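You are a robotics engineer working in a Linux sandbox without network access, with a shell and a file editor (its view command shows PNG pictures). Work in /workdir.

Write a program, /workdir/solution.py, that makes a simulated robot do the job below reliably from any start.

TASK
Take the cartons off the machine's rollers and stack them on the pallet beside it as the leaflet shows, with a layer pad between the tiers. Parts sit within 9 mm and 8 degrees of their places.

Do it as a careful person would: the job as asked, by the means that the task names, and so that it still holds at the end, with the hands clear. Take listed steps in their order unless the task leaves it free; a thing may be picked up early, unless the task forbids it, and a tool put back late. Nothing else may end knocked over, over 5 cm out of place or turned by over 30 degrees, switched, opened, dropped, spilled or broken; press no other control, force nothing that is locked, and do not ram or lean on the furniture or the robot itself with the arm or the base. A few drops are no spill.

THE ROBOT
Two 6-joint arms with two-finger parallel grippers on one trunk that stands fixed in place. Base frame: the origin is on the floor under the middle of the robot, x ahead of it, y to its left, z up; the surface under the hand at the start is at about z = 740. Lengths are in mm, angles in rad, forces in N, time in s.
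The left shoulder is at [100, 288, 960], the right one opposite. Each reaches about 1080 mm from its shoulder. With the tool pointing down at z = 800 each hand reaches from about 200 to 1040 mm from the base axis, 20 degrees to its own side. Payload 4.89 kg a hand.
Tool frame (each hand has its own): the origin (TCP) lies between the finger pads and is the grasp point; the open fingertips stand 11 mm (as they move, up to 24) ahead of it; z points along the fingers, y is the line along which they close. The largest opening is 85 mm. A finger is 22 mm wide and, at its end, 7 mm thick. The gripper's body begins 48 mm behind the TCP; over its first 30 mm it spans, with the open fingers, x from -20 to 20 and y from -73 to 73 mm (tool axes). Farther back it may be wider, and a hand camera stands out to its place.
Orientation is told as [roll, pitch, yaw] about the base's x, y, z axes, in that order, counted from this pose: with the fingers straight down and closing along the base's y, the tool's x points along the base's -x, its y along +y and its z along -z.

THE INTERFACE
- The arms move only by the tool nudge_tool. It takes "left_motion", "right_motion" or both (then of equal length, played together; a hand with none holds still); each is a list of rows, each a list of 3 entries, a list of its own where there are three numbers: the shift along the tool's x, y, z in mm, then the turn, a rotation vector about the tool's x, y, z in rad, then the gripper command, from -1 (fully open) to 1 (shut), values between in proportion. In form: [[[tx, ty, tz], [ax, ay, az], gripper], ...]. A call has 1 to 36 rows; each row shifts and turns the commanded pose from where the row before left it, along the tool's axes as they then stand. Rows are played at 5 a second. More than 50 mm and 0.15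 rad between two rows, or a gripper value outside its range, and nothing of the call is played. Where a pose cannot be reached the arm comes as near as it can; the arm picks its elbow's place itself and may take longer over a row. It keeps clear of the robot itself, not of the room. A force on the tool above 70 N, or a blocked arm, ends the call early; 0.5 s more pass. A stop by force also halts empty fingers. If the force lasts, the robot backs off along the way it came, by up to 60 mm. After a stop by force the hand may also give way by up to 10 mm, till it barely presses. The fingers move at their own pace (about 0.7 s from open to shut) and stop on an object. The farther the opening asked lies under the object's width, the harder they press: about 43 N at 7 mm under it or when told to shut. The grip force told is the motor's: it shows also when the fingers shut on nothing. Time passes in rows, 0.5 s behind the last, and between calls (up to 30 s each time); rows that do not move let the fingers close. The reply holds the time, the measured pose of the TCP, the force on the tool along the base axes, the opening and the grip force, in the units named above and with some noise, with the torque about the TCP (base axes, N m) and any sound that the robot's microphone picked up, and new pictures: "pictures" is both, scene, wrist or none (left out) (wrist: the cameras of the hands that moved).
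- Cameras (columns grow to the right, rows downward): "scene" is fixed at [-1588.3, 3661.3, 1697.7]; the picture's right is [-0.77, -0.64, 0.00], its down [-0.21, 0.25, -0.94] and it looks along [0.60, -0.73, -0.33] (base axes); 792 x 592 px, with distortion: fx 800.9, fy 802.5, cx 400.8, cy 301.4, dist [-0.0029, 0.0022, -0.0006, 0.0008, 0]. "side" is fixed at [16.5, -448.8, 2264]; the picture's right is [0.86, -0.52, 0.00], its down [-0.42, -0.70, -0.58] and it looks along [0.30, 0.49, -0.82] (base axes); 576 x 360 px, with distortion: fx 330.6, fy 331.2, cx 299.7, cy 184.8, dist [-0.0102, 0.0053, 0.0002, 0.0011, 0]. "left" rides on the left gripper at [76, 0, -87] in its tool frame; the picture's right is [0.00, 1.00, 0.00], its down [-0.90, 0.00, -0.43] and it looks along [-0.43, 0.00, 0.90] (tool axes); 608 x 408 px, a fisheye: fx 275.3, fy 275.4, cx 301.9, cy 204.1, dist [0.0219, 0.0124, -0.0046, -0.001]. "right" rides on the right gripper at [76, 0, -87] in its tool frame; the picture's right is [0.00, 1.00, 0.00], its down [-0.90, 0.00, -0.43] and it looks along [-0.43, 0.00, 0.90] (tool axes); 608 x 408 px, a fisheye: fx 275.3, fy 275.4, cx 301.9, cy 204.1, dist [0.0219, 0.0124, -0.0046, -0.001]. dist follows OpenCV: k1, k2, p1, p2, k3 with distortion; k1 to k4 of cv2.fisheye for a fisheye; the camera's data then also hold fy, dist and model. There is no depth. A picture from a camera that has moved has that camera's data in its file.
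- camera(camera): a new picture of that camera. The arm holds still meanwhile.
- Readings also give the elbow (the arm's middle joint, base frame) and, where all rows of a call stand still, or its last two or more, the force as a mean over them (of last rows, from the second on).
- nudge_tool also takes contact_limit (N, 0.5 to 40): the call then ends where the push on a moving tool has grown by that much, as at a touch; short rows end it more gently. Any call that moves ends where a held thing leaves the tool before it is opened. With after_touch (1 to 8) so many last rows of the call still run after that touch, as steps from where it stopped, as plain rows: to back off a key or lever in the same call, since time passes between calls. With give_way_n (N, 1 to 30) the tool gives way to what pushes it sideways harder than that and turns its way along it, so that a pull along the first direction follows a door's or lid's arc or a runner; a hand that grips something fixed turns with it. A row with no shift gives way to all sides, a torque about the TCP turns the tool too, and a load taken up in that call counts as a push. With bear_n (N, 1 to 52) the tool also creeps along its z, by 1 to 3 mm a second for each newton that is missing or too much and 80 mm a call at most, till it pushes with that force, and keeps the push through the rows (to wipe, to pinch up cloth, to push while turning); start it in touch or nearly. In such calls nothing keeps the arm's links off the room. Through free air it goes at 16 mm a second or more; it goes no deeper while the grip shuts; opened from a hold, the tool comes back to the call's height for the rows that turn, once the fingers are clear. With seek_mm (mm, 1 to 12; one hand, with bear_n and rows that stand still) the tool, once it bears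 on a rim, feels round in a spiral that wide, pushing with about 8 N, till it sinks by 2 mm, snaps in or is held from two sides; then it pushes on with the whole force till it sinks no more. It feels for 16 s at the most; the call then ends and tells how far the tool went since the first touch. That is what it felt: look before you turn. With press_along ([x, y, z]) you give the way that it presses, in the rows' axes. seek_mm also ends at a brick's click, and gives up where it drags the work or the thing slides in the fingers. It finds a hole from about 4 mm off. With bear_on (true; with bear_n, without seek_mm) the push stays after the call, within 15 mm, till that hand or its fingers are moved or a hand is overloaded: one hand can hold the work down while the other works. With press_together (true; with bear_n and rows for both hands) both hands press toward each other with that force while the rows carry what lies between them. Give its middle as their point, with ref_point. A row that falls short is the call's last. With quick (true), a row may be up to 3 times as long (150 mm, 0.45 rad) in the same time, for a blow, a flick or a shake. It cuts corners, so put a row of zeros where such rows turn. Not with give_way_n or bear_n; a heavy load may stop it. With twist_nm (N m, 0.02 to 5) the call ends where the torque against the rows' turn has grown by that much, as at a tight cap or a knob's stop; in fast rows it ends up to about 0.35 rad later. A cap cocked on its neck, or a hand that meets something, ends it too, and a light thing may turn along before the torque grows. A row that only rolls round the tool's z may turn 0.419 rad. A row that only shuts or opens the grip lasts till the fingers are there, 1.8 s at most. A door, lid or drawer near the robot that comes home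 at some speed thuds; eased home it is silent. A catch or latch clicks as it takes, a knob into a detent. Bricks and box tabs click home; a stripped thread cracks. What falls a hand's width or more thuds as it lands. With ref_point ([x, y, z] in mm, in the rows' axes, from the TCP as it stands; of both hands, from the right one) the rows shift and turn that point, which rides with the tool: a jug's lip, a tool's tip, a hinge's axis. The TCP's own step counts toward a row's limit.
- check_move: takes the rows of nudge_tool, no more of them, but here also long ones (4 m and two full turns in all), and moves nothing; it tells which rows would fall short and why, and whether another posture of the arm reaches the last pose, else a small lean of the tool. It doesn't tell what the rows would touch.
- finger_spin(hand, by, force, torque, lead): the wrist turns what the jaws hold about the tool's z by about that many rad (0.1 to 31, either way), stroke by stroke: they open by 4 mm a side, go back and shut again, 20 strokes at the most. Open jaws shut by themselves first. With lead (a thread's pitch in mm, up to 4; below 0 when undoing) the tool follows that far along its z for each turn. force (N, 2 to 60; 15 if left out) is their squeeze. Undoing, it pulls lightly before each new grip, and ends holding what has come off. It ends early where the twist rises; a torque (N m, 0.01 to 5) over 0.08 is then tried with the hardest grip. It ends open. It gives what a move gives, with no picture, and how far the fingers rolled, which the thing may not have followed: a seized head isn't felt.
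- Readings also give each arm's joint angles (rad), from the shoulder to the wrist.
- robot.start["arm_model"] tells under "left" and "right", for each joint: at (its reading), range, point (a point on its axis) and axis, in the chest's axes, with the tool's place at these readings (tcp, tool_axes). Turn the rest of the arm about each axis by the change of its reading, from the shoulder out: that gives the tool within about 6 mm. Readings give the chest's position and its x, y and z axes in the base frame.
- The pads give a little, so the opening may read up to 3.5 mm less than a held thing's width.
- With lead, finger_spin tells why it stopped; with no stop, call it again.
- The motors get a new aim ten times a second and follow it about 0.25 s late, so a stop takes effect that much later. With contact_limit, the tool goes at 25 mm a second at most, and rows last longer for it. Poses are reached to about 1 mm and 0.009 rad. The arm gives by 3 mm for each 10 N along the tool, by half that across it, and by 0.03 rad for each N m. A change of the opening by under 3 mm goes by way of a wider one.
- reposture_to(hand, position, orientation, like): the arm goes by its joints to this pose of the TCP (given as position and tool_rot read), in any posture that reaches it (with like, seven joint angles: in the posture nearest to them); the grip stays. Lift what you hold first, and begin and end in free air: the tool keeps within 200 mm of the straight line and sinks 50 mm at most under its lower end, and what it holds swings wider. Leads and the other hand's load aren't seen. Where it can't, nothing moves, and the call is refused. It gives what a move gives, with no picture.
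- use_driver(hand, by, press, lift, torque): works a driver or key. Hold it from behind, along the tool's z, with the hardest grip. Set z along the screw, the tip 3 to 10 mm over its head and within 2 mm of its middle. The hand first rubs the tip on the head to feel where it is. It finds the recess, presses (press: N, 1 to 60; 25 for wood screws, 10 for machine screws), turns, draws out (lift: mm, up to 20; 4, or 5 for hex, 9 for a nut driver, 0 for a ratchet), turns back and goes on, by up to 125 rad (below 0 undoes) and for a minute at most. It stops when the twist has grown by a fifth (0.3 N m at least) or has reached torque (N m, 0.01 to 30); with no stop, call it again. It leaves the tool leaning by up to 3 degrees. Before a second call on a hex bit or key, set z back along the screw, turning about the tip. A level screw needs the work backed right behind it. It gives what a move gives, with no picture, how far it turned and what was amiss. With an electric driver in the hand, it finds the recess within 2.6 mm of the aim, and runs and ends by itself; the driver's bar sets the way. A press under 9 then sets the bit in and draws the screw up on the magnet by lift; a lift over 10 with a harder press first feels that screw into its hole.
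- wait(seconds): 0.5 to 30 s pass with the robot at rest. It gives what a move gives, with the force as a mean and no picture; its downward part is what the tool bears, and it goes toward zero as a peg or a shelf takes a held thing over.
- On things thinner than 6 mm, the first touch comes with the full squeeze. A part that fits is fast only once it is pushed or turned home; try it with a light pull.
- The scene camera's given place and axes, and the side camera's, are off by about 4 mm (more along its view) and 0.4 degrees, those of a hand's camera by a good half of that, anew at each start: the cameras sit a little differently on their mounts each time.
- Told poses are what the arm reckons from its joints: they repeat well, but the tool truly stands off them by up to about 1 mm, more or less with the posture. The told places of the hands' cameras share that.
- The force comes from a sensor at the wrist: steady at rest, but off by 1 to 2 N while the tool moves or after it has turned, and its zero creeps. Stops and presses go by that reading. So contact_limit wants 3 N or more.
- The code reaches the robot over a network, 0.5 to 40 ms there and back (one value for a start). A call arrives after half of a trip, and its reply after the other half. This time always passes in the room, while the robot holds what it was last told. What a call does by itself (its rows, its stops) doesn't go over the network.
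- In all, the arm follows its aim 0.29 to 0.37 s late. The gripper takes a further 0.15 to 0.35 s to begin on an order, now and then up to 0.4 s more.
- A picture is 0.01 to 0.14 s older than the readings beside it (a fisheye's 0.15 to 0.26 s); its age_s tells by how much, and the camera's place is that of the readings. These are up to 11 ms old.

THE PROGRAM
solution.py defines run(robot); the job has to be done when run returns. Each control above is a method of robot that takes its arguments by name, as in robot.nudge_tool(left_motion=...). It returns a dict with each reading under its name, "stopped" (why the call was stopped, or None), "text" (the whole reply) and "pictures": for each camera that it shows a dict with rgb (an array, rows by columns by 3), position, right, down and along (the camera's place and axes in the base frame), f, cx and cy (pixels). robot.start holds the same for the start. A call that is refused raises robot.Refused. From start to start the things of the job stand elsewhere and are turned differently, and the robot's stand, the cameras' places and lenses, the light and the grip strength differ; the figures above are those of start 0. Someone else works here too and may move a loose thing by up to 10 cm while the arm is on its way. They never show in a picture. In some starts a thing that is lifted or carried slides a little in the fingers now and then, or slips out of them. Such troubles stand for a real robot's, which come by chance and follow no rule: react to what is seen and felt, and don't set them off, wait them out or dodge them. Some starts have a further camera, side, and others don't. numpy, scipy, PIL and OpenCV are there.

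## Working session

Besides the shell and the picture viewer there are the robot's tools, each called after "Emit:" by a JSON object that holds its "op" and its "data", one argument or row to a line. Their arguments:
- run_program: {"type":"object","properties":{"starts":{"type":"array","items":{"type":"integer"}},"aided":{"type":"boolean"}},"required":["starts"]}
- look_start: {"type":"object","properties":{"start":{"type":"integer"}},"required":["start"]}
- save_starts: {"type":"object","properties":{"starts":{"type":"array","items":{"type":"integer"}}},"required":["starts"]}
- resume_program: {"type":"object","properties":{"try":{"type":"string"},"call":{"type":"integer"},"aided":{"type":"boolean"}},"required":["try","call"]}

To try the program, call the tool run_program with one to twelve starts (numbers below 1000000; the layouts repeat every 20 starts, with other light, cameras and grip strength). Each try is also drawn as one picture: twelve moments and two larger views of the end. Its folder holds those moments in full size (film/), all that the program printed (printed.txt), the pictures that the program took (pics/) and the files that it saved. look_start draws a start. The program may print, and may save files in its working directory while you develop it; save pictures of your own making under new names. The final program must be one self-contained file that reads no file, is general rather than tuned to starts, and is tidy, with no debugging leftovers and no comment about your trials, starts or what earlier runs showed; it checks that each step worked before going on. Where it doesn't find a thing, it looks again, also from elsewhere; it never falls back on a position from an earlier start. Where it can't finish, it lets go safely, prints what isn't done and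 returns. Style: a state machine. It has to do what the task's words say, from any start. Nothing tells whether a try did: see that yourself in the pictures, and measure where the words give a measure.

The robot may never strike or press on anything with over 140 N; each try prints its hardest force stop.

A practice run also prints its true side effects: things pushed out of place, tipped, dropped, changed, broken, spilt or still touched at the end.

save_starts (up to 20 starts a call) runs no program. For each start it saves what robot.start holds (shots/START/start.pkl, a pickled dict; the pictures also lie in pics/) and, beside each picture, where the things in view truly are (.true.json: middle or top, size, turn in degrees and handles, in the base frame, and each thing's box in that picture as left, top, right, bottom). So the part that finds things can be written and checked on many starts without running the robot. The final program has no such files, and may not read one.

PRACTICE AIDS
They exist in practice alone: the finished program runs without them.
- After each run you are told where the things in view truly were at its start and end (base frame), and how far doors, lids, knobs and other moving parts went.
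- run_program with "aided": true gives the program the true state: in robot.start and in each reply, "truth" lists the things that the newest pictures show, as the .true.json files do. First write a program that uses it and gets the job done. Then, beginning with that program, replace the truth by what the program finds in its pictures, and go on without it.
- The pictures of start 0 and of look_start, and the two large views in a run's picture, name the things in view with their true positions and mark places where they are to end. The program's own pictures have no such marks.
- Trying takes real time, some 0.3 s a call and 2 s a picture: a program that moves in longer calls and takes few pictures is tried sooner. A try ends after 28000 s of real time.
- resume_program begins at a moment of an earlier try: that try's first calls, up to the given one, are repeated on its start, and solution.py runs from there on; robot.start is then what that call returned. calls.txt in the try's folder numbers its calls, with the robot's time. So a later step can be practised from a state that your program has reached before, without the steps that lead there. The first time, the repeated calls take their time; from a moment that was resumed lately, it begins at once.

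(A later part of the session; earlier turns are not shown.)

```bash
cd /workdir; cat src/c_vision.py
```

```text
# ---------------------------------------------------------------- seeing

FAR = 5000.0


class View:
    """One picture of a hand camera, with the place that it was taken from."""

    def __init__(self, picture, tool, opening, mount, wood):
        self.told = pose(picture['position'])
        self.told[:3, :3] = np.transpose([picture['right'], picture['down'], picture['along']])
        self.frame, self.tool, self.wood = self.told @ mount, tool, wood
        self.focal = np.array([picture['f'], picture['fy']], np.float32)
        self.centre = np.array([picture['cx'], picture['cy']], np.float32)
        self.lens = [float(k) for k in picture['dist'][:4]]
        self.rgb = np.asarray(picture['rgb'], np.float32)
        self.cache = {}

        # The way that every second pixel looks, and how far it sees before it meets the gripper.
        rows, columns = self.rgb.shape[:2]
        self.rays = self.rays_at(np.stack(np.meshgrid(np.arange(0, columns, 2), np.arange(0, rows, 2)), -1) + 0.5)
        gripper = self.depth([block.moved(tool) for block in gripper_blocks(opening)])
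        gripper = np.where(self.rays @ self.frame[:3, 2] > 0.47, np.minimum(gripper, FAR), 0).astype(np.float32)
        self.sight = cv2.erode(gripper, np.ones((5, 5)), borderValue=0)
        self.clear = self.sight == FAR
        self.cache.clear()

    def stretch(self, angle):
        square, k = angle * angle, self.lens
        return 1 + square * (k[0] + square * (k[1] + square * (k[2] + square * k[3])))

    def pixels(self, points):
        """Pixels of points that are given in the camera's frame."""
        radius = np.maximum(np.hypot(points[..., 0], points[..., 1]), 1e-6)
        angle = np.minimum(np.arctan2(radius, points[..., 2]), 1.4)
        return points[..., :2] * (angle * self.stretch(angle) / radius)[..., None] * self.focal + self.centre

    def rays_at(self, pixels):
        """The way, in base axes, that each pixel looks."""
        flat = (pixels - self.centre) / self.focal
        radius = np.maximum(np.linalg.norm(flat, axis=-1, keepdims=True), 1e-6)
        angle = radius / self.stretch(radius / self.stretch(radius))
        rays = np.concatenate([flat * np.sin(angle) / radius, np.cos(angle)], -1)
        return (rays @ self.frame[:3, :3].T).astype(np.float32)

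    def cached(self, key, make):
        if key not in self.cache:
            self.cache[key] = make()
        return self.cache[key]

    def depth(self, blocks):
        """Distance to the nearest of these blocks for every second pixel."""
        result = np.full(self.rays.shape[:2], np.inf, np.float32)
        for block in blocks:
            np.minimum(result, self.cached(block.key, lambda: block.hit(place(self.frame), self.rays)), result)
        return result

    def blurred(self, sigma):
        """The logarithm of the colours, so that contrasts don't depend on the exposure."""
        return self.cached(sigma, lambda: cv2.GaussianBlur(np.log(self.rgb + 30), (0, 0), sigma))

    def texture(self):
        """Near 0 on plain surfaces, near 1 on print, rollers and edges."""
        def make():
            detail = np.abs(self.blurred(0.8) - self.blurred(2.2)).max(-1)
            return np.clip((cv2.GaussianBlur(detail, (0, 0), 1.5) - 0.008) / 0.03, 0, 1)
        return self.cached('texture', make)

    def strokes(self):
        """The ends of the longer straight lines in the picture that have a plain surface beside them."""
        def make():
            grey = np.clip(110 * (self.blurred(0.8).mean(-1) - 3.4), 0, 255).astype(np.uint8)
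            ends = cv2.createLineSegmentDetector(cv2.LSD_REFINE_STD, 1.0, 0.6, 0.8).detect(grey)[0]
            ends = np.zeros((0, 2, 2)) if ends is None else ends.reshape(-1, 2, 2)
            ends = ends[np.linalg.norm(ends[:, 1] - ends[:, 0], axis=1) > 22]
            across = unit((ends[:, 1] - ends[:, 0])[:, ::-1] * (1, -1))
            along = np.linspace(ends[:, 0], ends[:, 1], 7)[1:-1]
            beside = [sample(self.texture(), along + offset * across).mean(0) for offset in (-14, -9, 9, 14)]
            return ends[np.min(beside, 0) < 0.45]
        return self.cached('strokes', make)

    def likeness(self, shape):
        """From -1 to 1: how well each pixel's colour suits this kind of part."""
        def blue():
            red, green, blue = np.moveaxis(self.blurred(2.2), -1, 0)
            return np.clip((blue - (red + green) / 2 - 0.2) / 0.12, -1, 1)

        def bright():
            grey = self.blurred(0.8).mean(-1)
            grey = cv2.morphologyEx(grey, cv2.MORPH_CLOSE, np.ones((3, 3)))
            grey = cv2.morphologyEx(grey, cv2.MORPH_OPEN, np.ones((7, 7)))
            light = np.percentile(grey[::2, ::2][self.clear], 96)
            return np.clip((cv2.GaussianBlur(grey, (0, 0), 2) - light + 0.5) / 0.25, -1, 1)
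        return self.cached('blue', blue) if shape is PAD else self.cached('bright', bright)


def sample(image, pixels, method=cv2.INTER_LINEAR):
    """The image's values at any array of pixels."""
    flat = np.asarray(pixels, np.float32).reshape(-1, 2)
    padded = np.zeros((len(flat) // 1024 + 1, 1024, 2), np.float32)
    padded.reshape(-1, 2)[:len(flat)] = flat
    values = cv2.remap(image, padded, None, method)
    return values.reshape((-1,) + image.shape[2:])[:len(flat)].reshape(pixels.shape[:-1] + image.shape[2:])


class Evidence:
    """What one view says about poses of a shape, where the given blocks are known to stand."""

    def __init__(self, view, shape, blocks=(), bright_blocks=()):
        self.view, self.shape = view, shape
        depth = np.minimum(view.depth(blocks), FAR)
        self.sight = np.minimum(cv2.erode(depth, np.ones((3, 3))) + 8, view.sight + 2)
        self.explained = (view.depth(bright_blocks) <= depth).astype(np.uint8)

    def ignore(self, shape, frame):
        """Leave out the pixels on the lines of a known thing, so that they aren't taken for another's."""
        pixels, seen, _ = self.project(self.local(frame[None]), *shape.samples())
        for line, visible in zip(pixels.reshape(-1, 4, 2), seen.reshape(-1, 4)):
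            if visible.any():
                margin = 0.2 * (line[-1] - line[0])
                ends = np.rint(4 * (np.array([line[0] - margin, line[-1] + margin]) - 0.5)).astype(int)
                cv2.line(self.sight, ends[0].tolist(), ends[1].tolist(), 0, 2, shift=3)

    def project(self, local, points, normals):
        """Pixels of points of the shape, and whether they face the camera with nothing before them."""
        seen = apply(local.astype(np.float32), points.astype(np.float32))
        length = np.sqrt(np.einsum('...k,...k', seen, seen))
        pixels = self.view.pixels(seen)
        eye = -np.einsum('nij,ni->nj', local[:, :3, :3], place(local))
        facing = np.max([eye @ n.T - (points * n).sum(-1) for n in normals], 0) > 0.12 * length
        return pixels, facing & (length < sample(self.sight, pixels / 2 - 0.25, cv2.INTER_NEAREST)), length

    def lines(self, local, blur):
        """How clearly each line shows (0 to 1), and its weight (0 where it is hidden)."""
        shape = self.shape
        pixels, seen, length = self.project(local, *shape.samples())
        seen = seen.reshape(len(local), -1, 4)
        used = seen.sum(-1) > np.where(shape.kind == SEAM_END, 3, 1)
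        pixels, seen = pixels.reshape(seen.shape + (2,))[used], seen[used].astype(np.float32)
        along = pixels[:, -1] - pixels[:, 0]
        span = np.hypot(along[:, 0], along[:, 1]) + 1e-6
        across = np.stack([-along[:, 1], along[:, 0]], -1) / span[:, None]
        wanted = shape.softness * max(blur * self.view.focal[0] / length.mean(), 1.1)
        step = min((1.1, 1.6, 2.4, 3.6, 5.4), key=lambda s: abs(np.log(s / wanted)))
        kind = np.broadcast_to(shape.kind, used.shape)[used]
        dark = kind != EDGE
        offsets = np.where(dark[:, None], (-2, 0, 2, 4), (-3, -1, 1, 3)).astype(np.float32) * step
        spots = pixels.swapaxes(0, 1)[:, None] + offsets.T[..., None] * across
        colours = sample(self.view.blurred(round(0.6 * step, 1)), spots)
        shares = seen / seen.sum(1, keepdims=True)
        shares[kind == SEAM_END] = (0.5, 0.5, -0.5, -0.5)
        profile = (colours * shares.T[:, None, :, None]).sum(0)
        rise = np.diff(profile, axis=0) @ shape.tint
        size = np.sqrt(np.einsum('...k,...k', rise, rise))
        edge = size[1] / (size.sum(0) + 0.04)
        down, up = -rise[0].sum(-1), rise[1].sum(-1)
        ridge = np.maximum(np.minimum(down, up), 0) / (np.maximum(np.abs(down), np.abs(up)) + 0.12 / step)
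        clarity, weight = np.zeros((2,) + used.shape)
        clarity[used] = np.where(dark, ridge, edge)
        weight[used] = np.minimum(span / 12, 1) * seen.mean(1)
        return clarity, weight * shape.weight

    def spots(self, local):
        """Sums over the visible spots: how well their colour suits, and how well their texture does."""
        shape = self.shape
        pixels, seen, _ = self.project(local, shape.spot_points, [shape.spot_normals])
        likeness = self.view.likeness(shape)
        colour = sample(likeness, pixels)
        known = sample(self.explained, pixels / 2, cv2.INTER_NEAREST) > 0
        colour = np.where(known, np.minimum(colour, 0), colour)
        lit = (self.view.frame[2, :3] @ local[:, :3, :3]) @ shape.spot_normals.T > 0.4
        colour = np.where(lit, colour, 0.3 * colour + 0.1)
        texture = sample(self.view.texture(), pixels)
        texture = np.where(shape.printed, texture - 0.6, 0.15 - texture)
        return (seen * colour).sum(1), (seen * texture).sum(1)

    def warmth(self, frame):
        """Red less blue at the plain spots that are in sight, compared with the pallet's wood."""
        shape = self.shape
        pixels, seen, _ = self.project(self.local(frame[None]), shape.spot_points, [shape.spot_normals])
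        red, _, blue = sample(self.view.blurred(1.0), pixels[0][seen[0] & ~shape.printed]).T
        return red - blue - self.view.wood

    def local(self, poses):
        return inverse(self.view.frame) @ poses

    def score(self, poses, blur):
        local = self.local(poses)
        clarity, weight = self.lines(local, blur)
        colour, texture = self.spots(local)
        return ((clarity - 0.25) * weight).sum(1) + 0.1 * colour + 0.25 * texture


def find_edges(evidence, plausible, count):
    """The ends of the straight edges in space on which most views agree, out of those that are plausible."""
    eyes, strokes = [place(e.view.frame) for e in evidence], []
    for e in evidence:
        ends = e.view.strokes()
        free = sample(e.sight, np.linspace(ends[:, 0], ends[:, 1], 7) / 2, cv2.INTER_NEAREST) > 150
        strokes.append(e.view.rays_at(ends[free.mean(0) > 0.5]))
    normals = [unit(np.cross(rays[:, 0], rays[:, 1])) for rays in strokes]
    edges = np.zeros((0, 2, 3))
    for i, j in itertools.permutations(range(len(evidence)), 2):
        depth = (normals[j] @ (eyes[j] - eyes[i]))[:, None, None] / (
            np.einsum('nek,mk->mne', strokes[i], normals[j]) + 1e-9)
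        ends = (eyes[i] + depth[..., None] * strokes[i])[np.abs(normals[j] @ normals[i].T) < 0.98]
        edges = np.r_[edges, ends[plausible(ends)]]
    support = np.zeros(len(edges))
    for eye, rays, normal in zip(eyes, strokes, normals):
        seen, way = unit(edges - eye), rays[:, 1] - rays[:, 0]
        share = (seen @ way.T - (rays[:, 0] * way).sum(-1)) / (way * way).sum(-1)
        common = np.ptp(np.clip(share, 0, 1), axis=1) / np.maximum(np.ptp(share, axis=1), 1)
        support += (common * (np.abs(seen @ normal.T).max(1) < 0.01)).max(1, initial=0)
    merit = (support - 1.4) * np.sqrt(np.linalg.norm(edges[:, 1] - edges[:, 0], axis=1))
    chosen, left = [], np.argsort(-merit)[:(merit > 0).sum()]
    while len(left) and len(chosen) < count:
        chosen.append(edges[left[0]])
        apart = [np.linalg.norm(edges[left] - ends, axis=-1).max(-1) for ends in (chosen[-1], chosen[-1][::-1])]
        left = left[np.minimum(*apart) > 6]
    return np.reshape(chosen, (-1, 2, 3))


def poses_along(shape, edges):
    """Poses of a carton, rolled in every way, with a long edge or its seam on one of these edges."""
    ends = np.r_[edges, edges[:, ::-1]]
    way = unit(ends[:, 1] - ends[:, 0])
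    side = unit(np.cross(UP + 0.01, way))
    frames = pose(ends[:, 0])
    frames[:, :3, :3] = np.stack([way, side, np.cross(way, side)], -1)
    rolls = pose(turn=np.outer(np.arange(20) * np.pi / 10, (1, 0, 0)))
    corners = pose(shape.half * np.array([(1, 0, -1), (1, 1, -1), (1, -1, -1), (1, 1, 1), (1, -1, 1)]))
    return (frames[:, None, None] @ rolls[:, None] @ corners).reshape(-1, 4, 4)


def optimise(score, starts, spread, blurs, tries=80):
    """Climb from each row of parameters in starts to a peak of score(parameters, blur).

    It is the cross-entropy method: one round for each blur, each drawn round the best of the last.
    """
    means = np.array(starts, float)
    count, size = means.shape
    covariance = np.tile(np.eye(size), (count, 1, 1))
    ranks = np.log(tries // 6 + 1) - np.log(np.arange(1, tries // 6 + 1))
    ranks /= ranks.sum()
    for blur in blurs:
        steps = RNG.standard_normal((count, tries, size)) @ np.linalg.cholesky(covariance).swapaxes(1, 2)
        steps[:, 0] = 0
        scores = score((means[:, None] + steps * spread).reshape(-1, size), blur).reshape(count, tries)
        best = np.take_along_axis(steps, np.argsort(-scores, 1)[:, :len(ranks), None], 1)
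        means += ranks @ best * spread
        covariance = 0.25 * covariance + 0.6 * np.einsum('k,nki,nkj->nij', ranks, best, best)
    return means, score(means, blurs[-1])


def distinct(poses, scores, count, symmetry, apart):
    """Indices of the best poses, no two of them nearly the same."""
    chosen, left = [], np.argsort(-scores)
    while len(left) and len(chosen) < count:
        chosen.append(left[0])
        left = left[mismatch(poses[left], poses[left[0]], symmetry, 60) > apart]
    return np.array(chosen, int)


def mismatch(poses, other, symmetry, lever):
    """The distance between poses of a part, with their turn counted at that lever."""
    twins = other @ level(0, 0, 0, np.arange(0, 2 * np.pi - 0.1, symmetry))
    trace = np.einsum('...ij,tij->...t', poses[..., :3, :3], twins[:, :3, :3]).max(-1)
    return np.hypot(distance(poses, other), lever * np.arccos(np.clip((trace - 1) / 2, -1, 1)))


class Fit:
    """Fits a shape to some views. The penalty, a function of poses, speaks for what is possible."""

    ROUGH, FINE, FINEST = (3.5, 3.5, 2.5, 2.0), (2.0, 1.5, 1.2, 1.0, 0.8), (0.8, 0.8, 0.6, 0.6)
    SPREAD = np.array([3, 3, 3, 0.06, 0.06, 0.05])

    def __init__(self, shape, evidence, penalty=None):
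        self.shape, self.evidence, self.penalty = shape, evidence, penalty or (lambda poses: 0.0)
        self.pivot = None       # the frame in which poses are varied; else base axes at the part's middle

    def score(self, poses, blur):
        return np.concatenate([sum(e.score(some, blur) for e in self.evidence) - self.penalty(some)
                               for some in np.array_split(poses, len(poses) // 1500 + 1)])

    def colour(self, poses):
        return np.concatenate([sum(sum(e.spots(e.local(some))) for e in self.evidence)
                               for some in np.array_split(poses, len(poses) // 4000 + 1)])

    def clarity(self, frame):
        """How clearly the lines show on average at this pose, and how much of them is in sight."""
        lines = [e.lines(e.local(frame[None]), 1.0) for e in self.evidence]
        weight = sum(w.sum() for _, w in lines)
        return sum((c * w).sum() for c, w in lines) / max(weight, 1e-6), weight

    def warmth(self, frame):
        values = np.concatenate([e.warmth(frame) for e in self.evidence])
        return np.median(values) if len(values) else 0.0

    def varied(self, poses, steps):
        pivot = pose(place(poses)) if self.pivot is None else self.pivot
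        return pivot @ pose(steps[:, :3], steps[:, 3:]) @ inverse(pivot) @ poses

    def climb(self, poses, spread, blurs):
        """Each pose led to the peak next to it, the best first, and their scores."""
        def score(steps, blur):
            return self.score(self.varied(np.repeat(poses, len(steps) // len(poses), 0), steps), blur)
        steps, scores = optimise(score, np.zeros((len(poses), 6)), spread, blurs, 16 * np.count_nonzero(spread))
        order = np.argsort(-scores)
        return self.varied(poses, steps)[order], scores[order]

    def refine(self, poses, free):
        poses, _ = self.climb(poses, 0.4 * self.SPREAD * free, self.FINE)
        # Most lines run along a part and say nothing about that way, so it is searched step by step.
        slid = poses[:, None] @ level(np.arange(-16, 17), 0, 0)
        steps = self.score(slid.reshape(-1, 4, 4), 0.8).reshape(len(poses), -1).argmax(1)
        return self.climb(slid[np.arange(len(poses)), steps], 0.15 * self.SPREAD * free, self.FINEST)

    def polish(self, poses, free):
        """The best of the poses, after new starts from round the best one have had their chance."""
        for _ in range(2):
            refined, _ = self.refine(poses, free)
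            poses = np.r_[refined, poses[:1]]
            best = poses[np.argmax(self.score(poses, self.FINEST[-1]))]
            steps = RNG.normal(0, self.SPREAD * free * (0.6, 0.3, 0.3, 1, 1.5, 1), (4, 6))
            poses = np.r_[[best], self.varied(best, steps)]
        return best

    def best(self, guesses, free, rough=8, fine=2, apart=9.0):
        """The best poses near the guesses, best first, and their scores.

        free tells how far each of the three shifts and three turns may vary.
        """
        symmetry = self.shape.symmetry
        if len(guesses) > 150 * rough:
            guesses = guesses[np.argsort(-self.colour(guesses))[:150 * rough]]
        poses = guesses[distinct(guesses, self.score(guesses, 3.5), rough, symmetry, apart)]
        poses, scores = self.climb(poses, self.SPREAD * free, self.ROUGH)
        return self.refine(poses[distinct(poses, scores, fine, symmetry, 0.6 * apart)], free)


FLAT, ANY = (1, 1, 0, 0, 0, 1), (1, 1, 1, 1, 1, 1)


def find_pallet(views):
    """The pallet's pose on the table before the robot, or None."""
    fit = Fit(PALLET, [Evidence(view, PALLET) for view in views])
    x, y, yaw = grid(np.arange(400, 900, 7), np.arange(-350, 300, 7), np.arange(-0.3, 0.31, 0.05)).T
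    best = fit.best(level(x, y, PALLET_Z - PALLET.half[2], yaw), FLAT, 20, 4)[0][0]
    clarity, weight = fit.clarity(best)
    return best if clarity > 0.3 and weight > 30 else None


def calibrate(views, pallet):
    """How a hand camera sits off its told place, and the pallet's pose, from views of the pallet."""
    evidence = [Evidence(view, PALLET) for view in views]
    spread = np.array([2.5, 2.5, 3.5, 0.004, 0.004, 0.004, 3, 3, 0.006])

    def unpack(v):
        return pose(v[:, :3], v[:, 3:6]), pallet @ level(v[:, 6], v[:, 7], 0, v[:, 8])

    def score(values, blur):
        mounts, pallets = unpack(values)
        lines = [e.lines(inverse(e.view.told @ mounts) @ pallets, blur) for e in evidence]
        seen = sum((c * w).sum(1) / np.maximum(w.sum(1), 1) for c, w in lines)
        return 100 * seen - 0.1 * ((values[:, :6] / spread[:6]) ** 2).sum(1)

    blurs = np.repeat((3.0, 2.0, 1.2, 0.8), (3, 3, 4, 10))
    values, _ = optimise(score, np.zeros((1, 9)), spread, blurs, 300)
    return [frames[0] for frames in unpack(values)]
```

```bash
cd /workdir; cat src/d_world.py src/e_arm.py
```

```text
# ---------------------------------------------------------------- what is known of the room

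# The leaflet's first tier: x, y from the pallet's middle and yaw, in the order of laying.
PINWHEEL = np.array([(57, -27, np.pi / 2), (-27, -57, 0), (-57, 27, np.pi / 2), (27, 57, 0)])
MIRRORED = PINWHEEL * (-1, 1, 1)
CENTRED = np.zeros((1, 3))
LAYERS = ((BROWN, PINWHEEL), (PAD, CENTRED), (BROWN, MIRRORED), (PAD, CENTRED), (WHITE, PINWHEEL))
NEEDED = {BROWN: 8, WHITE: 4, PAD: 2}
WELL_PLACED = 4.5       # a part further from its place than this, at its ends, is laid again
TOLERABLE = 7.0
SEEN = 0.40             # the least clarity of a part's lines at which it counts as seen
FOUND = 2.0             # the least score for each view at which a search counts as successful


def carton_of(warmth):
    """Brown card looks a little warmer than the pallet's wood, white card much colder."""
    return WHITE if warmth < -0.04 else BROWN


class Part:
    def __init__(self, shape, frame):
        self.shape, self.frame = shape, frame
        self.lost = False
        self.layings = self.misses = 0
        self.failures = []      # tool poses at which an attempt on it came to nothing

    def blocks(self):
        return [block.moved(self.frame) for block in self.shape.blocks]

    def error(self, slot):
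        return mismatch(self.frame, slot, self.shape.symmetry, 55)

    def flat(self):
        return tilt_of(self.frame) < 0.06

    def failures_at(self, tools):
        return sum(mismatch(tools, failure, 2 * np.pi, 50) < 12 for failure in self.failures)


class Relief:
    """The heights of some blocks seen from above, widened (or narrowed) by a margin."""

    CORNER, CELL, SIZE = np.array([150.0, -850.0]), 2.0, (520, 850)

    def __init__(self, blocks, margin=0):
        self.heights = np.zeros(self.SIZE, np.float32)
        for block in blocks:
            corners = block.skin(1e4)
            (x0, y0), (x1, y1) = self.cells(corners.min(0)), self.cells(corners.max(0)) + 1
            points = grid(np.arange(x0, x1), np.arange(y0, y1), (0,)) * self.CELL + (*self.CORNER, 2000)
            top = 2000 - block.hit(points, -UP[None]).reshape(x1 - x0, y1 - y0)
            self.heights[x0:x1, y0:y1] = np.maximum(self.heights[x0:x1, y0:y1], top)
        disc = cv2.getStructuringElement(cv2.MORPH_ELLIPSE, (1 + 2 * int(abs(margin) / self.CELL),) * 2)
        self.heights = (cv2.dilate if margin > 0 else cv2.erode)(self.heights, disc)

    def cells(self, points):
        return np.clip(np.rint((points[..., :2] - self.CORNER) / self.CELL).astype(int), 0, np.array(self.SIZE) - 1)

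    def rise(self, frames, points):
        """How far each frame must rise for its points to rest on the relief."""
        points = apply(frames, points)
        cells = self.cells(points)
        return (self.heights[cells[..., 0], cells[..., 1]] - points[..., 2]).max(-1)

    def rest(self, frames, points):
        rise = np.concatenate([self.rise(some, points) for some in np.array_split(frames, len(frames) // 5000 + 1)])
        return shifted(frames, rise[:, None] * UP)


def clearance(points, blocks):
    """The least distance between the blocks and the points (of each row of points)."""
    low, high = points.reshape(-1, 3).min(0), points.reshape(-1, 3).max(0)
    result = np.full(points.shape[:-2], 60.0)
    for block in blocks:
        extent = np.abs(block.frame[:3, :3]) @ block.half + 60
        if np.all(place(block.frame) + extent > low) and np.all(place(block.frame) - extent < high):
            result = np.minimum(result, block.gap(points).min(-1))
    return result


class World:
    """The station, which is placed by its pallet, and the parts that were found in it."""

    def __init__(self, pallet):
        self.origin = level(pallet[0, 3], pallet[1, 3], 0, yaw_of(pallet))
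        self.pallet, self.parts = Part(PALLET, pallet), []

        def block(x0, x1, y0, y1, top):
            return Box((x0, y0, 600), (x1, y1, top), self.origin)
        table, pallet = block(-238, 600, -575, 720, TABLE_Z), block(-100, 100, -100, 100, PALLET_Z)
        guides = [block(x * 70, x * reach, y * 70, y * 106, top)
                  for x, y in grid((-1, 1), (-1, 1)) for reach, top in ((106, 768), (123, 745))]
        bed = [block(-201, 195, 163, 517, ROLLERS_Z), block(-202, -195, 163, 517, 804),
               block(-201, 195, 163, 170, 796), block(-201, 195, 510, 517, 796)]
        machine = block(185, 520, 148, 532, 930)
        self.easel = [block(205, 260, -575, 40, 850), block(260, 520, -575, 40, 1010)]
        self.fixed = [table, pallet, machine] + bed + guides
        self.fixed_bright = [pallet, machine] + guides + self.easel

        self.layers, z = [], PALLET_Z
        for shape, pattern in LAYERS:
            x, y, yaw = pattern.T
            self.layers.append((shape, self.origin @ level(x, y, z + shape.half[2], yaw)))
            z += 2 * shape.half[2]

    def at(self, x, y, z):
        """A point given from the pallet's middle, in the base frame."""
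        return apply(self.origin, np.array([[x, y, z]], float))[0]

    def local(self, frame):
        return place(inverse(self.origin) @ frame)

    def others(self, but=None):
        return [part for part in self.parts if part is not but and not part.lost]

    def blocks(self, but=None):
        return self.fixed + [block for part in self.others(but) for block in part.blocks()]

    def obstacles(self, but=None):
        """What the hand must keep off: all that is known, and the room in which the leaflet's easel stands."""
        return self.blocks(but) + self.easel

    def sits_in(self, part, slot):
        """Whether the part may stay as it lies. One that is built on, or was often laid, is allowed more."""
        error = part.error(slot)
        return error < WELL_PLACED or (error < TOLERABLE and (part.layings > 2 or self.burdened(part)))

    def progress(self):
        """The lowest unfinished layer's shape and free slots, and the parts that are in their places."""
        settled = []
        for shape, slots in self.layers:
            free = []
            for slot in slots:
                found = [part for part in self.others() if part.shape is shape and self.sits_in(part, slot)]
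                settled += found
                if not found:
                    free.append(slot)
            if free:
                return shape, free, settled
        return None, [], settled

    def over_pallet(self, part):
        points = apply(inverse(self.origin) @ part.frame, part.shape.hull)
        return np.abs(points[:, :2]).max(1).min() < 96 and points[:, 2].max() > PALLET_Z

    def stray(self, part):
        """Whether a part that is not in the stack lies where it is in the way, or would be hard to take later."""
        by_pallet = part.shape is not PAD and np.abs(self.local(part.frame)[:2]).max() < 175
        return by_pallet or self.over_pallet(part) or not part.flat() or part.frame[2, 3] > 835

    def burdened(self, part):
        """Whether another part lies on this one."""
        top = Relief(part.blocks(), -5)
        return any(other.frame[2, 3] > part.frame[2, 3] + 5 and top.rise(other.frame, other.shape.hull) > -60
                   for other in self.others(part))

    @staticmethod
    def beside(parts, candidates):
        """Those candidates that lie close enough to one of the parts to hinder the hand."""
        return [other for other in candidates
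                if any(clearance(apply(part.frame, part.shape.hull), other.blocks()) < 40
                       for part in parts if part is not other)]

    def covered(self, part):
        """Whether the part is built into the stack, with others on top of it."""
        above = [other for other in self.others(part)
                 if self.over_pallet(other) and other.flat() and other.frame[2, 3] > part.frame[2, 3] + 15]
        return self.over_pallet(part) and (len(above) > 1 or any(other.shape is PAD for other in above))

    def fit(self, shape, views, but=None, expected=(), resting=True):
        """A fit of the shape that heeds what else stands there, and leans to any of the expected poses."""
        blocks = self.blocks(but)
        bright = self.fixed_bright + [block for part in self.others(but) if (part.shape is PAD) == (shape is PAD)
                                      for block in part.blocks()]
        points = shape.blocks[0].skin(28)

        def penalty(poses):
            gap = clearance(apply(poses, points), blocks)
            result = 0.4 * len(views) * np.maximum((np.abs(gap) if resting else -gap) - 2.5, 0)
            if len(expected):
                away = np.min([mismatch(poses, frame, shape.symmetry, 55) for frame in expected], 0)
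                result += 0.4 * np.log1p((away / 5) ** 2)
            return result
        return Fit(shape, [Evidence(view, shape, blocks, bright) for view in views], penalty)

    def in_sight(self, part, views):
        return self.fit(part.shape, views, part).clarity(part.frame)[1] > 0.25 * part.shape.weight.sum()

    def follow(self, part, views):
        """The pose at which the part is seen close to where it was, or None."""
        fit = self.fit(part.shape, views, part, [part.frame])
        x, y, yaw = RNG.normal(0, (9, 4, 0.05), (300, 3)).T * (np.arange(300) > 0)
        guesses = turned(shifted(part.frame, np.outer(x, part.frame[:3, 0]) * (1, 1, 0)
                                 + np.outer(y, np.cross(UP, part.frame[:3, 0]))), np.outer(yaw, UP))
        frame = fit.best(guesses, FLAT if part.flat() or len(views) == 1 else ANY, 3, 1)[0][0]
        as_thought, turned_over = (sum(e.score(frame @ pose(turn=[(roll, 0, 0)]), 0.8)[0] for e in fit.evidence)
                                   for roll in (0, np.pi))
        wrong_way_up = part.shape is not PAD and turned_over > as_thought + len(views)
        return frame if fit.clarity(frame)[0] > SEEN and not wrong_way_up else None

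    def follow_in_hand(self, part, view, holds):
        """The pose of a held part that may have slid or swung since it sat in these holds, or None."""
        spread = np.repeat([(7, 0, 6, 0, 0.2, 0), (22, 0, 14, 0, 0.7, 0)], (400, 2000), 0)
        free = (1, 0.2, 1, 0.1, 1, 0.1)
        if part.shape is PAD:
            spread, free = spread * (0.3, 0, 0.4, 0, 0.7, 0) + (0, 0, 0, 0, 0, 0.1), (1, 0.2, 1, 0.1, 0.7, 0.7)
        expected = view.tool @ np.array(holds)
        fit = self.fit(part.shape, [view], part, expected, resting=False)
        fit.pivot = view.tool @ pose((0, 0, 10))
        guesses = fit.varied(expected[0], RNG.normal(0, spread))
        if part.shape is not PAD:
            fit.pivot = view.tool @ pose((50, 0, -14))      # the end under the camera, which shows most sharply
        frame = fit.polish(np.r_[expected, fit.best(guesses, free, 12, 4)[0][:2]], free)
        return frame if fit.clarity(frame)[0] > SEEN else None

    def scatter(self, shape, centre, extent, count, tumbled):
        """Poses in which the shape may have come to rest within that extent of the centre."""
        x, y = (centre[:2] + RNG.uniform(-1, 1, (count, 2)) * extent).T
        poses = level(x, y, 0, RNG.uniform(-np.pi, np.pi, count))
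        if tumbled:
            roll, pitch = RNG.uniform(-np.pi, np.pi, count), RNG.uniform(0, np.pi / 2, count)
            if shape is PAD:
                roll = RNG.uniform(-0.8, 0.8, count) * RNG.integers(0, 2, count)
            else:
                square = RNG.choice((0, np.pi / 2, -np.pi / 2, np.pi), count, p=(0.55, 0.17, 0.17, 0.11))
                roll = np.where(RNG.random(count) < 0.6, square, roll)
                pitch = np.where(RNG.random(count) < 0.65, pitch, RNG.choice((0, np.pi / 2), count, p=(0.75, 0.25)))
            poses = poses @ pose(turn=np.outer(pitch, (0, 1, 0))) @ pose(turn=np.outer(roll, (1, 0, 0)))
        poses = Relief(self.blocks(), -2).rest(poses, shape.blocks[0].skin(19))
        return poses[(poses[:, 2, 3] > TABLE_Z - 5) & (poses[:, 2, 3] < 990)]

    def fresh_fit(self, shape, views):
        """A fit that leaves out the lines of the known things which might be taken for this shape's."""
        fit = self.fit(shape, views)
        for known in [self.pallet] + self.others():
            if (known.shape is PAD) == (shape is PAD):
                for evidence in fit.evidence:
                    evidence.ignore(known.shape, known.frame)
        return fit

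    def edge_guesses(self, fit, centre, extent):
        """Poses of a carton that explain an unknown edge round the centre, and that rest on something."""
        relief = Relief(self.blocks(), -8)

        def plausible(ends):
            height, length = -relief.rise(np.eye(4), ends[:, :, None]), np.linalg.norm(ends[:, 1] - ends[:, 0], axis=1)
            return ((np.abs(ends - centre)[..., :2] < np.add(extent, 55)).all((1, 2)) & (length > 25) & (length < 120)
                    & (height.min(1) > -4) & (height.max(1) > 12) & (ends[..., 2].max(1) < 1030))
        guesses = poses_along(fit.shape, find_edges(fit.evidence, plausible, 80))
        rise = relief.rise(guesses, fit.shape.blocks[0].skin(28))
        guesses = guesses[(rise < 7) & (rise > -25)]
        return guesses[np.argsort(-fit.score(guesses, 3.5))[:1500]] if len(guesses) else guesses

    def search(self, shape, views, centre, extent):
        """The part of this shape, flat or tumbled, that shows best and isn't known yet, with its score; or None."""
        fit = self.fresh_fit(shape, views)
        count = int(1.2 * np.prod(extent))
        flat = fit.best(self.scatter(shape, centre, extent, count, False), FLAT, 10, 3)[0][0]
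        poses = np.r_[[flat], fit.best(self.scatter(shape, centre, extent, 3 * count, True), ANY, 20, 3)[0]]
        if shape is not PAD:
            poses = np.r_[poses, fit.best(np.r_[poses, self.edge_guesses(fit, centre, extent)], ANY, 20, 4)[0]]
            best = poses[np.argmax(fit.score(poses, 0.8))]
            rolled = fit.climb(best @ pose(turn=np.outer(range(4), (np.pi / 2, 0, 0))), fit.SPREAD, fit.ROUGH)[0]
            poses = np.r_[poses, fit.refine(rolled, ANY)[0]]
        frame = fit.polish(poses[np.argsort(-fit.score(poses, 0.8))[:2]], ANY)
        if tilt_of(frame) < 0.1:
            frame = self.laid_flat(fit, frame)
        score = fit.score(frame[None], 0.8)[0]
        if fit.clarity(frame)[0] < SEEN or score < FOUND * len(views):
            return None
        return (score, Part(shape, frame)) if shape is PAD or shape is carton_of(fit.warmth(frame)) else None

    def laid_flat(self, fit, frame):
        """The level pose on the ground under this one, unless the views speak clearly against it."""
        flat = Relief(self.blocks(), -4).rest(level(*place(frame), yaw_of(frame))[None], fit.shape.hull)
        poses, scores = fit.refine(flat, FLAT)
        return poses[0] if scores[0] > 0.85 * fit.score(frame[None], 0.8)[0] else frame

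    def survey(self, shapes, views, centre, extent):
        """Take in the parts of these shapes that lie flat round the centre. Tells whether all are known now."""
        missing = sum(NEEDED[shape] - sum(part.shape is shape for part in self.parts) for shape in shapes)
        found = []
        for shape in shapes:
            guesses = self.scatter(shape, centre, extent, int(1.5 * np.prod(extent)), False)
            poses, scores = self.fresh_fit(shape, views).best(guesses, FLAT, 2 * missing + 8, missing + 4, 25)
            found += [(score, Part(shape, frame)) for frame, score in zip(poses, scores) if score > FOUND * len(views)]
        for _, part in sorted(found, key=lambda entry: -entry[0]):
            if part.shape is not PAD:
                shape = carton_of(self.fit(part.shape, views).warmth(part.frame))
                part = Part(shape, shifted(part.frame, (shape.half - part.shape.half) * UP))
            wanted = sum(other.shape is part.shape for other in self.parts) < NEEDED[part.shape]
            if wanted and clearance(apply(part.frame, 0.8 * part.shape.hull), self.blocks()) > -1:
                part.frame = self.follow(part, views)
                if part.frame is not None:
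                    self.parts.append(part)
                    missing -= 1
        return missing == 0


# ---------------------------------------------------------------- moving


class Dropped(Exception):
    """The held part has left the fingers."""


class Blocked(Exception):
    """The arm met something, or could not get where it was sent."""


class Arm:
    def __init__(self, robot, name):
        self.robot, self.name = robot, name
        self.side = 1 if name == 'left' else -1
        self.mount, self.wood = np.eye(4), 0.0      # the camera's offset, and how warm the pallet looks to it
        self.command = -1.0
        self.holding = False
        self.retreat = None                         # after a stop: a pose a little way back
        self.move_in(0.0)
        self.read(robot.start)

    def move_in(self, pallet_y):
        """Fix where the wall on the right of the station is, and where the arm waits."""
        self.wall = pallet_y + WALL_Y
        self.home = tool_pose([430, 560 if self.side > 0 else pallet_y - 390, 1090, 0, 0, 0])

    def covers(self, tools):
        """Whether the arm gets to these tool poses, with its forearm well off the wall."""
        within, joints = posture(self.side, tools)
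        return within & (joints[..., 1].min(-1) > self.wall + 100)

    def read(self, reply):
        turn = Rotation.from_euler('xyz', reply[self.name + '_tool_rot']).as_rotvec()
        self.tool = pose(reply[self.name + '_position'], turn) @ FINGERS_DOWN
        self.opening = float(np.clip(reply[self.name + '_opening'], 0, OPEN))

    def rows(self, poses):
        rows = []
        for a, b in zip([self.tool] + poses, poses):
            rows.append([place(inverse(a) @ b).tolist(), turn_between(a, b).tolist(), self.command])
        return rows

    def reaches(self, waypoints):
        """Ask the robot whether it could go through these poses."""
        poses, stances = [], [stance(tool) for tool in [self.tool, *waypoints]]
        for a, b in zip(stances, stances[1:]):
            poses += list(tool_pose(np.linspace(a, b, 2 + int(np.linalg.norm((b - a)[3:]) / 0.8))[1:]))
        return 'fall short' not in self.robot.check_move(**{self.name + '_motion': self.rows(poses)})['text']

    def move(self, waypoints, step=45.0, touch=None):
        """Go through the poses. With touch (N) it ends at a contact, and tells whether there was one."""
        poses, heading = [], np.zeros(3)
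        for a, b in zip([self.tool, *waypoints], waypoints):
            way = place(b) - place(a)
            if touch is None and way @ heading < 0.5 * np.linalg.norm(way) * np.linalg.norm(heading):
                poses.append(a)
            poses += list(between(a, b, step, 0.14))
            heading = way
        options = {} if touch is None else {'contact_limit': touch}
        trail = np.array([self.tool] + poses)
        for first in range(0, len(poses), 34):
            some = poses[first:first + 34]
            some = list(between(self.tool, some[0], 49, 0.149)) + some[1:]
            reply = self.robot.nudge_tool(**{self.name + '_motion': self.rows(some)}, **options)
            self.read(reply)
            stopped = reply['stopped'] or ''
            if self.holding and ('left the tool' in stopped or self.opening < 8):
                raise Dropped
            if touch is not None and 'as was asked' in stopped:
                return True
            if stopped or distance(self.tool, some[-1]) > 6 or np.linalg.norm(turn_between(self.tool, some[-1])) > 0.06:
                self.retreat = trail[max(np.argmin(distance(trail, self.tool)) - 2, 0)]
                raise Blocked(stopped or 'the hand did not get to its aim')
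        return False

    def wipe(self, waypoints, force):
        """Go through the poses while pressing straight down with that force (N)."""
        poses = [self.tool] * 4
        for goal in waypoints:
            poses += list(between(poses[-1], goal, 12, 0.1))
        reply = self.robot.nudge_tool(**{self.name + '_motion': self.rows(poses)}, bear_n=force,
                                      press_along=(-self.tool[2, :3]).tolist())
        self.read(reply)
        if reply['stopped']:
            raise Blocked(reply['stopped'])

    def swing_home(self):
        """Go home by the joints, in whatever posture gets there."""
        self.read(self.robot.reposture_to(hand=self.name, position=place(self.home).tolist(), orientation=[0, 0, 0]))

    def aim_fingers(self, opening):
        """The fingers go to this opening along with the next move."""
        self.command = float(np.clip(1 - opening / (OPEN / 2), -1, 1))

    def set_fingers(self, opening):
        self.aim_fingers(opening)
        self.read(self.robot.nudge_tool(**{self.name + '_motion': self.rows([self.tool])}))

    def look(self):
        """A picture from the hand's camera, once the arm has come to rest."""
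        self.read(self.robot.wait(seconds=0.5))
        if self.holding and self.opening < 8:
            raise Dropped
        return self.view(self.robot.camera(camera=self.name))

    def view(self, reply):
        return View(reply['pictures'][self.name], self.tool, self.opening, self.mount, self.wood)


def route(start, goals, points, relief, margin):
    """Tool poses that lead from start through the goals (stances), as low as keeps the points over the relief.

    The way rises no sooner and sinks no later than it must, and ends above the last goal.
    """
    nodes = [stance(start)]
    for goal in goals:
        way = goal - nodes[-1]
        count = int(np.ceil(max(np.linalg.norm(way[:2]) / 32, np.linalg.norm(way[3:]) / 0.13, 1)))
        nodes += list(np.linspace(nodes[-1], goal, count + 1)[1:])
    nodes = np.array(nodes)
    swept = np.linspace(nodes[:-1], nodes[1:], 5)
    least = (swept[..., 2] + relief.rise(tool_pose(swept), points)).max(0) + margin
    least = np.maximum(np.r_[nodes[0, 2], least], np.r_[least, nodes[-1, 2]])
    nodes[:, 2] = np.minimum(np.maximum.accumulate(least), np.maximum.accumulate(least[::-1])[::-1])
    return list(tool_pose(nodes))


def viewpoint(arm, target, range_, yaw, lean=0.0):
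    """A tool pose within reach from which the hand's camera has the target in the clear part of its picture."""
    tool = tool_pose([0, 0, 0, 0, -lean, yaw])
    offset = tool[:3, :3] @ (np.array([76, 0, -87]) + range_ * np.array([-0.16, 0, 0.99]))
    tool = shifted(tool, target - offset)
    home = np.array([520, 300 * arm.side, tool[2, 3]])
    tools = shifted(tool, np.outer(np.linspace(0, 1, 21), home - place(tool)))
    return tools[np.argmax(arm.covers(tools) & arm.covers(shifted(tools, 40 * UP)))]
```

```bash
cd /workdir; cat src/f_plan.py
```

```text
# ---------------------------------------------------------------- planning a grasp

HOVER = 80.0
PRESS_OPENING = 18.0
LANE_Y = 143.0          # a carton drawn along this line beside the pallet keeps to the roller bed's flank


def carton_grasps(part):
    """Tool poses that pinch the carton, with the width between the fingers and a cost for each."""
    half, axes = part.shape.half, part.frame[:3, :3]
    tools, widths, costs = [], [], []
    for across, other in ((1, 2), (2, 1)):
        for closing in np.outer((-1, 1), axes[:, across]):
            if abs(closing[2]) > 0.8:
                continue
            down = closing * closing[2] - UP
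            down /= np.linalg.norm(down)
            steepest = np.eye(4)
            steepest[:3, :3] = np.transpose([np.cross(closing, down), closing, down])
            square = wrap(np.arctan2(axes[:, 0] @ steepest[:3, 0], axes[:, 0] @ down), np.pi / 2)
            leans = np.unique(np.round(np.r_[np.arange(-0.9, 0.91, 0.15), square, square / 2], 2))
            lean, offset, back = grid(leans, (0, -14, 14, -25, 25, -38, 38), (10, 15, 21, 27)).T
            some = steepest @ pose(turn=np.outer(lean, (0, 1, 0)))
            some[:, :3, 3] = place(part.frame) + np.outer(offset, axes[:, 0]) - back[:, None] * some[:, :3, 2]
            pinch = np.abs(place(inverse(part.frame) @ some @ pose((0, 0, 10))))
            good = (pinch[:, 0] < half[0] - 10) & (pinch[:, other] < half[other] - 7)
            hanging = np.linalg.norm((place(some @ pose((0, 0, 8))) - place(part.frame))[:, :2], axis=1)
            tools.append(some[good])
            widths.append(np.full(good.sum(), 2 * half[across]))
            costs.append((np.abs(offset) / 50 + hanging / 60 + (back - 10) / 30)[good])
    return np.concatenate(tools), np.concatenate(widths), np.concatenate(costs)


def pad_grasps(part):
    """The same for a pad, which is taken by its knob."""
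    yaw, lean = grid(np.arange(8) * np.pi / 4, (0, -0.3, 0.3, -0.6, 0.6)).T
    tools = part.frame @ level(0, 0, 14, yaw) @ pose(turn=np.outer(lean, (0, 1, 0)))
    tools = tools @ level(0, 0, 14 + 2 * np.abs(lean)) @ FINGERS_DOWN
    return tools, np.full(len(tools), 2 * KNOB_RADIUS), 0.3 * np.abs(np.sin(2 * yaw)) + np.abs(lean)


class Plan:
    """How one arm takes a part (pick, opened so wide) and where it puts it (target).

    With shifts, the fingertips instead press on the part at pick, and draw it along by these.
    """

    def __init__(self, arm, part, pick, width, opening, target, shifts=()):
        self.arm, self.part, self.width = arm, part, width
        self.pick, self.opening, self.target, self.shifts = pick, opening, target, shifts
        self.hold = self.planned_hold = inverse(pick) @ part.frame
        self.setbacks = 0

    @property
    def put(self):
        return self.target @ inverse(self.hold)


class Planner:
    """Finds grasps and places for one part and one arm that are within reach and clear of everything else."""

    def __init__(self, world, arm, part):
        self.world, self.arm, self.part = world, arm, part
        self.blocks = world.obstacles(part)
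        self.hand = functools.cache(hand_points)

    def reachable(self, tools):
        return self.arm.covers(tools) & self.arm.covers(backed_off(tools, HOVER))

    def opening_at(self, tool, frame, width, gaps):
        """The widest of these gaps beside the part with which the hand gets in, shuts and gets out, as an opening."""
        own, shut = [block.moved(frame) for block in self.part.shape.blocks], apply(tool, self.hand(width + 4))
        if clearance(posture(self.arm.side, tool)[1], self.blocks) < 58 or clearance(shut, own + self.blocks) < 0:
            return None
        for gap in gaps:
            opening = min(width + 2 * gap, OPEN)
            points = apply(backed_off(tool, np.array([0, 15, 40])), self.hand(opening)).reshape(-1, 3)
            if clearance(points, self.blocks) > min(2.5, gap / 2) and clearance(points, own) > 1:
                return opening
        return None

    def pick_opening(self, tool, width):
        return self.opening_at(tool, self.part.frame, width, (15, 8) if self.part.shape is PAD else (9, 6, 4, 2.5))

    def put_opening(self, tool, target, width):
        return self.opening_at(tool, target, width, (12, 6) if self.part.shape is PAD else (7, 4.5, 2.5))

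    def room(self, targets, riders=np.zeros((0, 3))):
        """How much room each target, all of them on one level, leaves round the part and the points riding on it."""
        rim = apply(targets, np.r_[self.part.shape.blocks[0].skin(12), riders])
        ground = rim[..., 2].min()
        return clearance(rim, [block for block in self.blocks if block.skin(1e4)[:, 2].max() > ground + 3])

    def entry(self, plan):
        """A small sideways shift for the way down that keeps the part and the fingers well off the neighbours."""
        shifts = grid((-3, 0, 3), (-3, 0, 3), (0,))
        room = self.room(shifted(plan.target, shifts), apply(inverse(plan.hold), hand_points(plan.width)))
        return shifts[np.argmax(np.minimum(room, 7) - 0.1 * np.linalg.norm(shifts, axis=1))]

    def with_twins(self, targets, costs):
        twins = level(0, 0, 0, np.arange(0, 2 * np.pi - 0.1, self.part.shape.symmetry))
        return (targets[:, None] @ twins).reshape(-1, 4, 4), np.repeat(costs, len(twins))

    def slots(self, free):
        """The place in the stack that the part is already near, or else the next one, eased round its neighbours."""
        slot = min(free, key=self.part.error)
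        if self.part.error(slot) > 30:
            slot = free[0]
        shifts = grid(np.arange(-5, 6), np.arange(-5, 6), (0,))
        targets = shifted(slot, shifts)
        room = self.room(targets)
        costs = np.linalg.norm(shifts, axis=1) + 2 * np.maximum(2.5 - room, 0)
        best = [index for index in np.argsort(costs) if room[index] > 0.8][:1]
        return self.with_twins(targets[best], np.zeros(len(best)))

    def spare_places(self, roll=0.0, on_end=False):
        """Free places off the pallet for putting the part down for a while: right side up, rolled, or on its end."""
        shape = self.part.shape
        attitude = pose(turn=(0, np.pi / 2, 0) if on_end else (roll, 0, 0))
        table = np.r_[grid(np.arange(-160, 121, 40), (610, 640), (TABLE_Z,)),
                      grid(np.arange(-140, 101, 40), np.arange(-440, -200, 45), (TABLE_Z,))]
        rollers = grid(np.arange(-135, 101, 33), np.arange(225, 470, 30), (ROLLERS_Z,))
        spots = table if on_end or shape is PAD else np.r_[rollers, table]
        yaws = np.arange(8) * np.pi / 4 if on_end else np.array([0, np.pi / 2])
        x, y, z = np.repeat(spots, len(yaws), 0).T
        targets = level(x, y, z + shape.half @ np.abs(attitude[2, :3]), np.tile(yaws, len(spots)))
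        targets = self.world.origin @ targets @ attitude
        targets = np.concatenate([targets[z == ground][self.room(targets[z == ground]) > (50 if on_end or roll else 24)]
                                  for ground in np.unique(z)])
        crowding = sum(distance(targets, other.frame) < 150
                       for other in self.world.others(self.part) if self.world.stray(other))
        return self.with_twins(targets, distance(targets, self.part.frame) / 300 + crowding)

    def places_on_end(self):
        """The places for standing a carton on end from which the arm can take it again to lay it right side up."""
        targets, costs = self.spare_places(on_end=True)
        lean, yaw = grid((-0.8, 0.8), (0, np.pi)).T
        picks = targets[:, None] @ pose(turn=np.outer(lean, (0, 1, 0))) @ level(0, 0, 20, yaw) @ FINGERS_DOWN
        good = lean_of(picks) < 1
        for shift in ((30, 0, 0), (-30, 0, 0)):
            good &= self.reachable(shifted(picks, shift))
        turn = np.where(good, np.abs(yaw_of(picks)), np.inf).min(1)
        return targets[good.any(1)], (costs + 0.2 * turn)[good.any(1)]

    def cheapest(self, targets, holds, costs, most_lean):
        """Pairs of a target and a hold, by their indices, that the arm reaches: the cheapest first."""
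        puts = targets[0][:, None] @ inverse(holds)
        t, h = np.nonzero(lean_of(puts) < most_lean)
        puts = puts[t, h]
        costs = costs[h] + targets[1][t] + lean_of(puts) + 0.15 * np.abs(yaw_of(puts) + 0.3 * self.arm.side)
        order = np.argsort(costs)[:60000]
        order = order[self.reachable(puts[order])] if len(order) else order
        return zip(t[order], h[order], puts[order])

    def plan(self, targets, most_lean):
        """The best way to take the part to one of the targets (poses and costs), or None."""
        part = self.part
        picks, widths, costs = (pad_grasps if part.shape is PAD else carton_grasps)(part)
        good = self.reachable(picks) & (lean_of(picks) < 1.15)
        picks, widths, costs = picks[good], widths[good], costs[good]
        costs = costs + lean_of(picks) + 0.15 * np.abs(yaw_of(picks)) + part.failures_at(picks)
        openings, tested, refused = {}, 0, 0
        for t, h, put in self.cheapest(targets, inverse(picks) @ part.frame, costs, most_lean):
            if h not in openings:
                openings[h] = self.pick_opening(picks[h], widths[h])
            if openings[h] is None:
                continue
            tested += 1
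            if self.put_opening(put, targets[0][t], widths[h]):
                if self.arm.reaches([backed_off(picks[h], HOVER), picks[h], backed_off(put, HOVER), put]):
                    return Plan(self.arm, part, picks[h], widths[h], openings[h], targets[0][t])
                refused += 1
            if tested > 1500 or refused > 12:
                break
        return None

    def plan_spare(self):
        """A way to put the part down right side up, somewhere else off the pallet."""
        targets, costs = self.spare_places()
        elsewhere = distance(targets, self.part.frame) > 30
        return self.plan((targets[elsewhere], costs[elsewhere]), 0.95)

    def plan_on_end(self):
        """A way to stand a carton that has rolled over on its end, from where it can be laid right side up."""
        if self.part.shape is PAD or tilt_of(self.part.frame) < 0.6:
            return None
        targets, costs = self.places_on_end()
        new = mismatch(targets, self.part.frame, np.pi, 55) > 30
        return self.plan((targets[new], costs[new]), 0.95)

    def plan_aside(self):
        """A way to bring a carton that has rolled over, just as it lies, to where the hand can lean as it likes."""
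        roll = np.pi / 2 * np.rint(np.arctan2(*self.part.frame[2, 1:3]) / (np.pi / 2))
        if self.part.shape is PAD or roll == 0:
            return None
        targets, _ = self.spare_places(roll)
        targets = targets[distance(targets, self.part.frame) > 80]
        return self.plan((targets, distance(targets, pose((580, 330 * self.arm.side, 800))) / 100), 0.95)

    def plan_drag(self):
        """A way to draw a carton that the fingers can't get round to where they can, or None."""
        part = self.part
        upright = np.abs(part.frame[2, :3])
        if part.shape is PAD or upright[1:].max() < 0.9:
            return None
        face = 1 + np.argmax(upright[1:])
        top = level(*place(part.frame) + part.shape.half[face] / upright[face] * UP,
                    np.arctan2(part.frame[1, 0], part.frame[0, 0]))
        for spot, corners in itertools.chain(self.ways_out_of_lane(top), self.ways_clear(top)):
            shifts = np.linspace(np.r_[[(0, 0, 0)], corners[:-1]], corners, 6).reshape(-1, 3)
            for press in self.presses(shifted(top, spot)):
                tools = shifted(press, shifts)
                if (not part.failures_at(tools[-1]) and self.reachable(tools).all()
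                        and clearance(apply(tools, self.hand(PRESS_OPENING)), self.blocks).min() > 3):
                    return Plan(self.arm, part, press, 0, PRESS_OPENING, shifted(part.frame, corners[-1]), list(corners))
        return None

    def ways_out_of_lane(self, top):
        """For a carton down between the pallet and the rollers: a spot at its front end, and how to tow it out."""
        world = self.world
        x, y, z = world.local(top)
        along = top[:3, 0] @ world.origin[:3, 0]
        if abs(x) < 165 and 115 < y < 160 and z < 810 and abs(along) > 0.9:
            spot = -30 * np.sign(along) * top[:3, 0]
            corners = [world.at(*corner, z) for corner in ((x - 34, LANE_Y), (-200, LANE_Y), (-205, 105))]
            yield spot, np.array(corners) - place(top) - spot

    def ways_clear(self, top):
        """Ways over level ground, across the carton, along it and across again, after which it can be pinched.

        Each comes with the spot to press on, which is on the trailing side so that nothing tips.
        """
        part = self.part
        picks, widths, costs = carton_grasps(part)
        simple = [k for k in np.argsort(costs + lean_of(picks))[:40] if self.reachable(picks[k])][:8]
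        relief = Relief(self.blocks, -2)
        feet = grid((-25, 25), (-8, 8), (apply(part.frame, part.shape.hull)[:, 2].min() - top[2, 3],))

        def pinchable(shift):
            return any(self.opening_at(shifted(picks[k], shift), shifted(part.frame, shift), widths[k], (7,))
                       for k in simple)
        if pinchable(np.zeros(3)):
            return
        ways = grid((0, 15, -15, 28, -28, 50, -50), np.arange(-210, 211, 30), (0, 25, -25))
        for first, along, last in sorted(ways.tolist(), key=lambda way: np.abs(way) @ (1, 1, 1.2))[1:]:
            corners = np.array([(0, 0), (0, first), (along, first), (along, first + last)]) @ top[:3, :2].T
            shifts = np.linspace(corners[:-1], corners[1:], 20).reshape(-1, 3)
            path = shifted(part.frame, shifts[np.linalg.norm(shifts, axis=1) > 5])
            if (relief.rise(path, part.shape.hull).max() < 3 and pinchable(corners[-1])
                    and min(relief.rise(shifted(top, shifts), foot[None]).min() for foot in feet) > -9):
                yield top[:3, :2] @ (0, -8 * np.sign(first or last)), corners[1:]

    @staticmethod
    def presses(spot):
        """Tool poses with both fingertips on this spot, the most upright first."""
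        yaw, lean = grid(np.arange(4) * np.pi / 2, (0, 0.25, -0.25, 0.5, -0.5, 0.7, -0.7)).T
        tools = spot @ level(0, 0, 0, yaw) @ pose(turn=np.outer(lean, (0, 1, 0)))
        tools = tools @ level(-11 * np.sign(lean), 0, tip_length(PRESS_OPENING)) @ FINGERS_DOWN
        return tools[np.argsort(lean_of(tools) + 0.05 * np.abs(yaw_of(tools)))]

    def retarget(self, plan, keep):
        """Where to put the part as it now sits in the fingers: at its target if it is to keep that and can, else at
        a spare place, flat or on end, or else on what is under it."""
        choices = [lambda: (plan.target[None], np.zeros(1))] * keep + [self.spare_places]
        if self.part.shape is not PAD:
            choices.append(self.places_on_end)
        for choice in choices:
            targets = choice()
            for t, _, put in itertools.islice(self.cheapest(targets, plan.hold[None], np.zeros(1), 0.97), 400):
                if self.put_opening(put, targets[0][t], plan.width):
                    return targets[0][t]
        return Relief(self.blocks).rest((self.arm.tool @ plan.hold)[None], self.part.shape.hull)[0]
```

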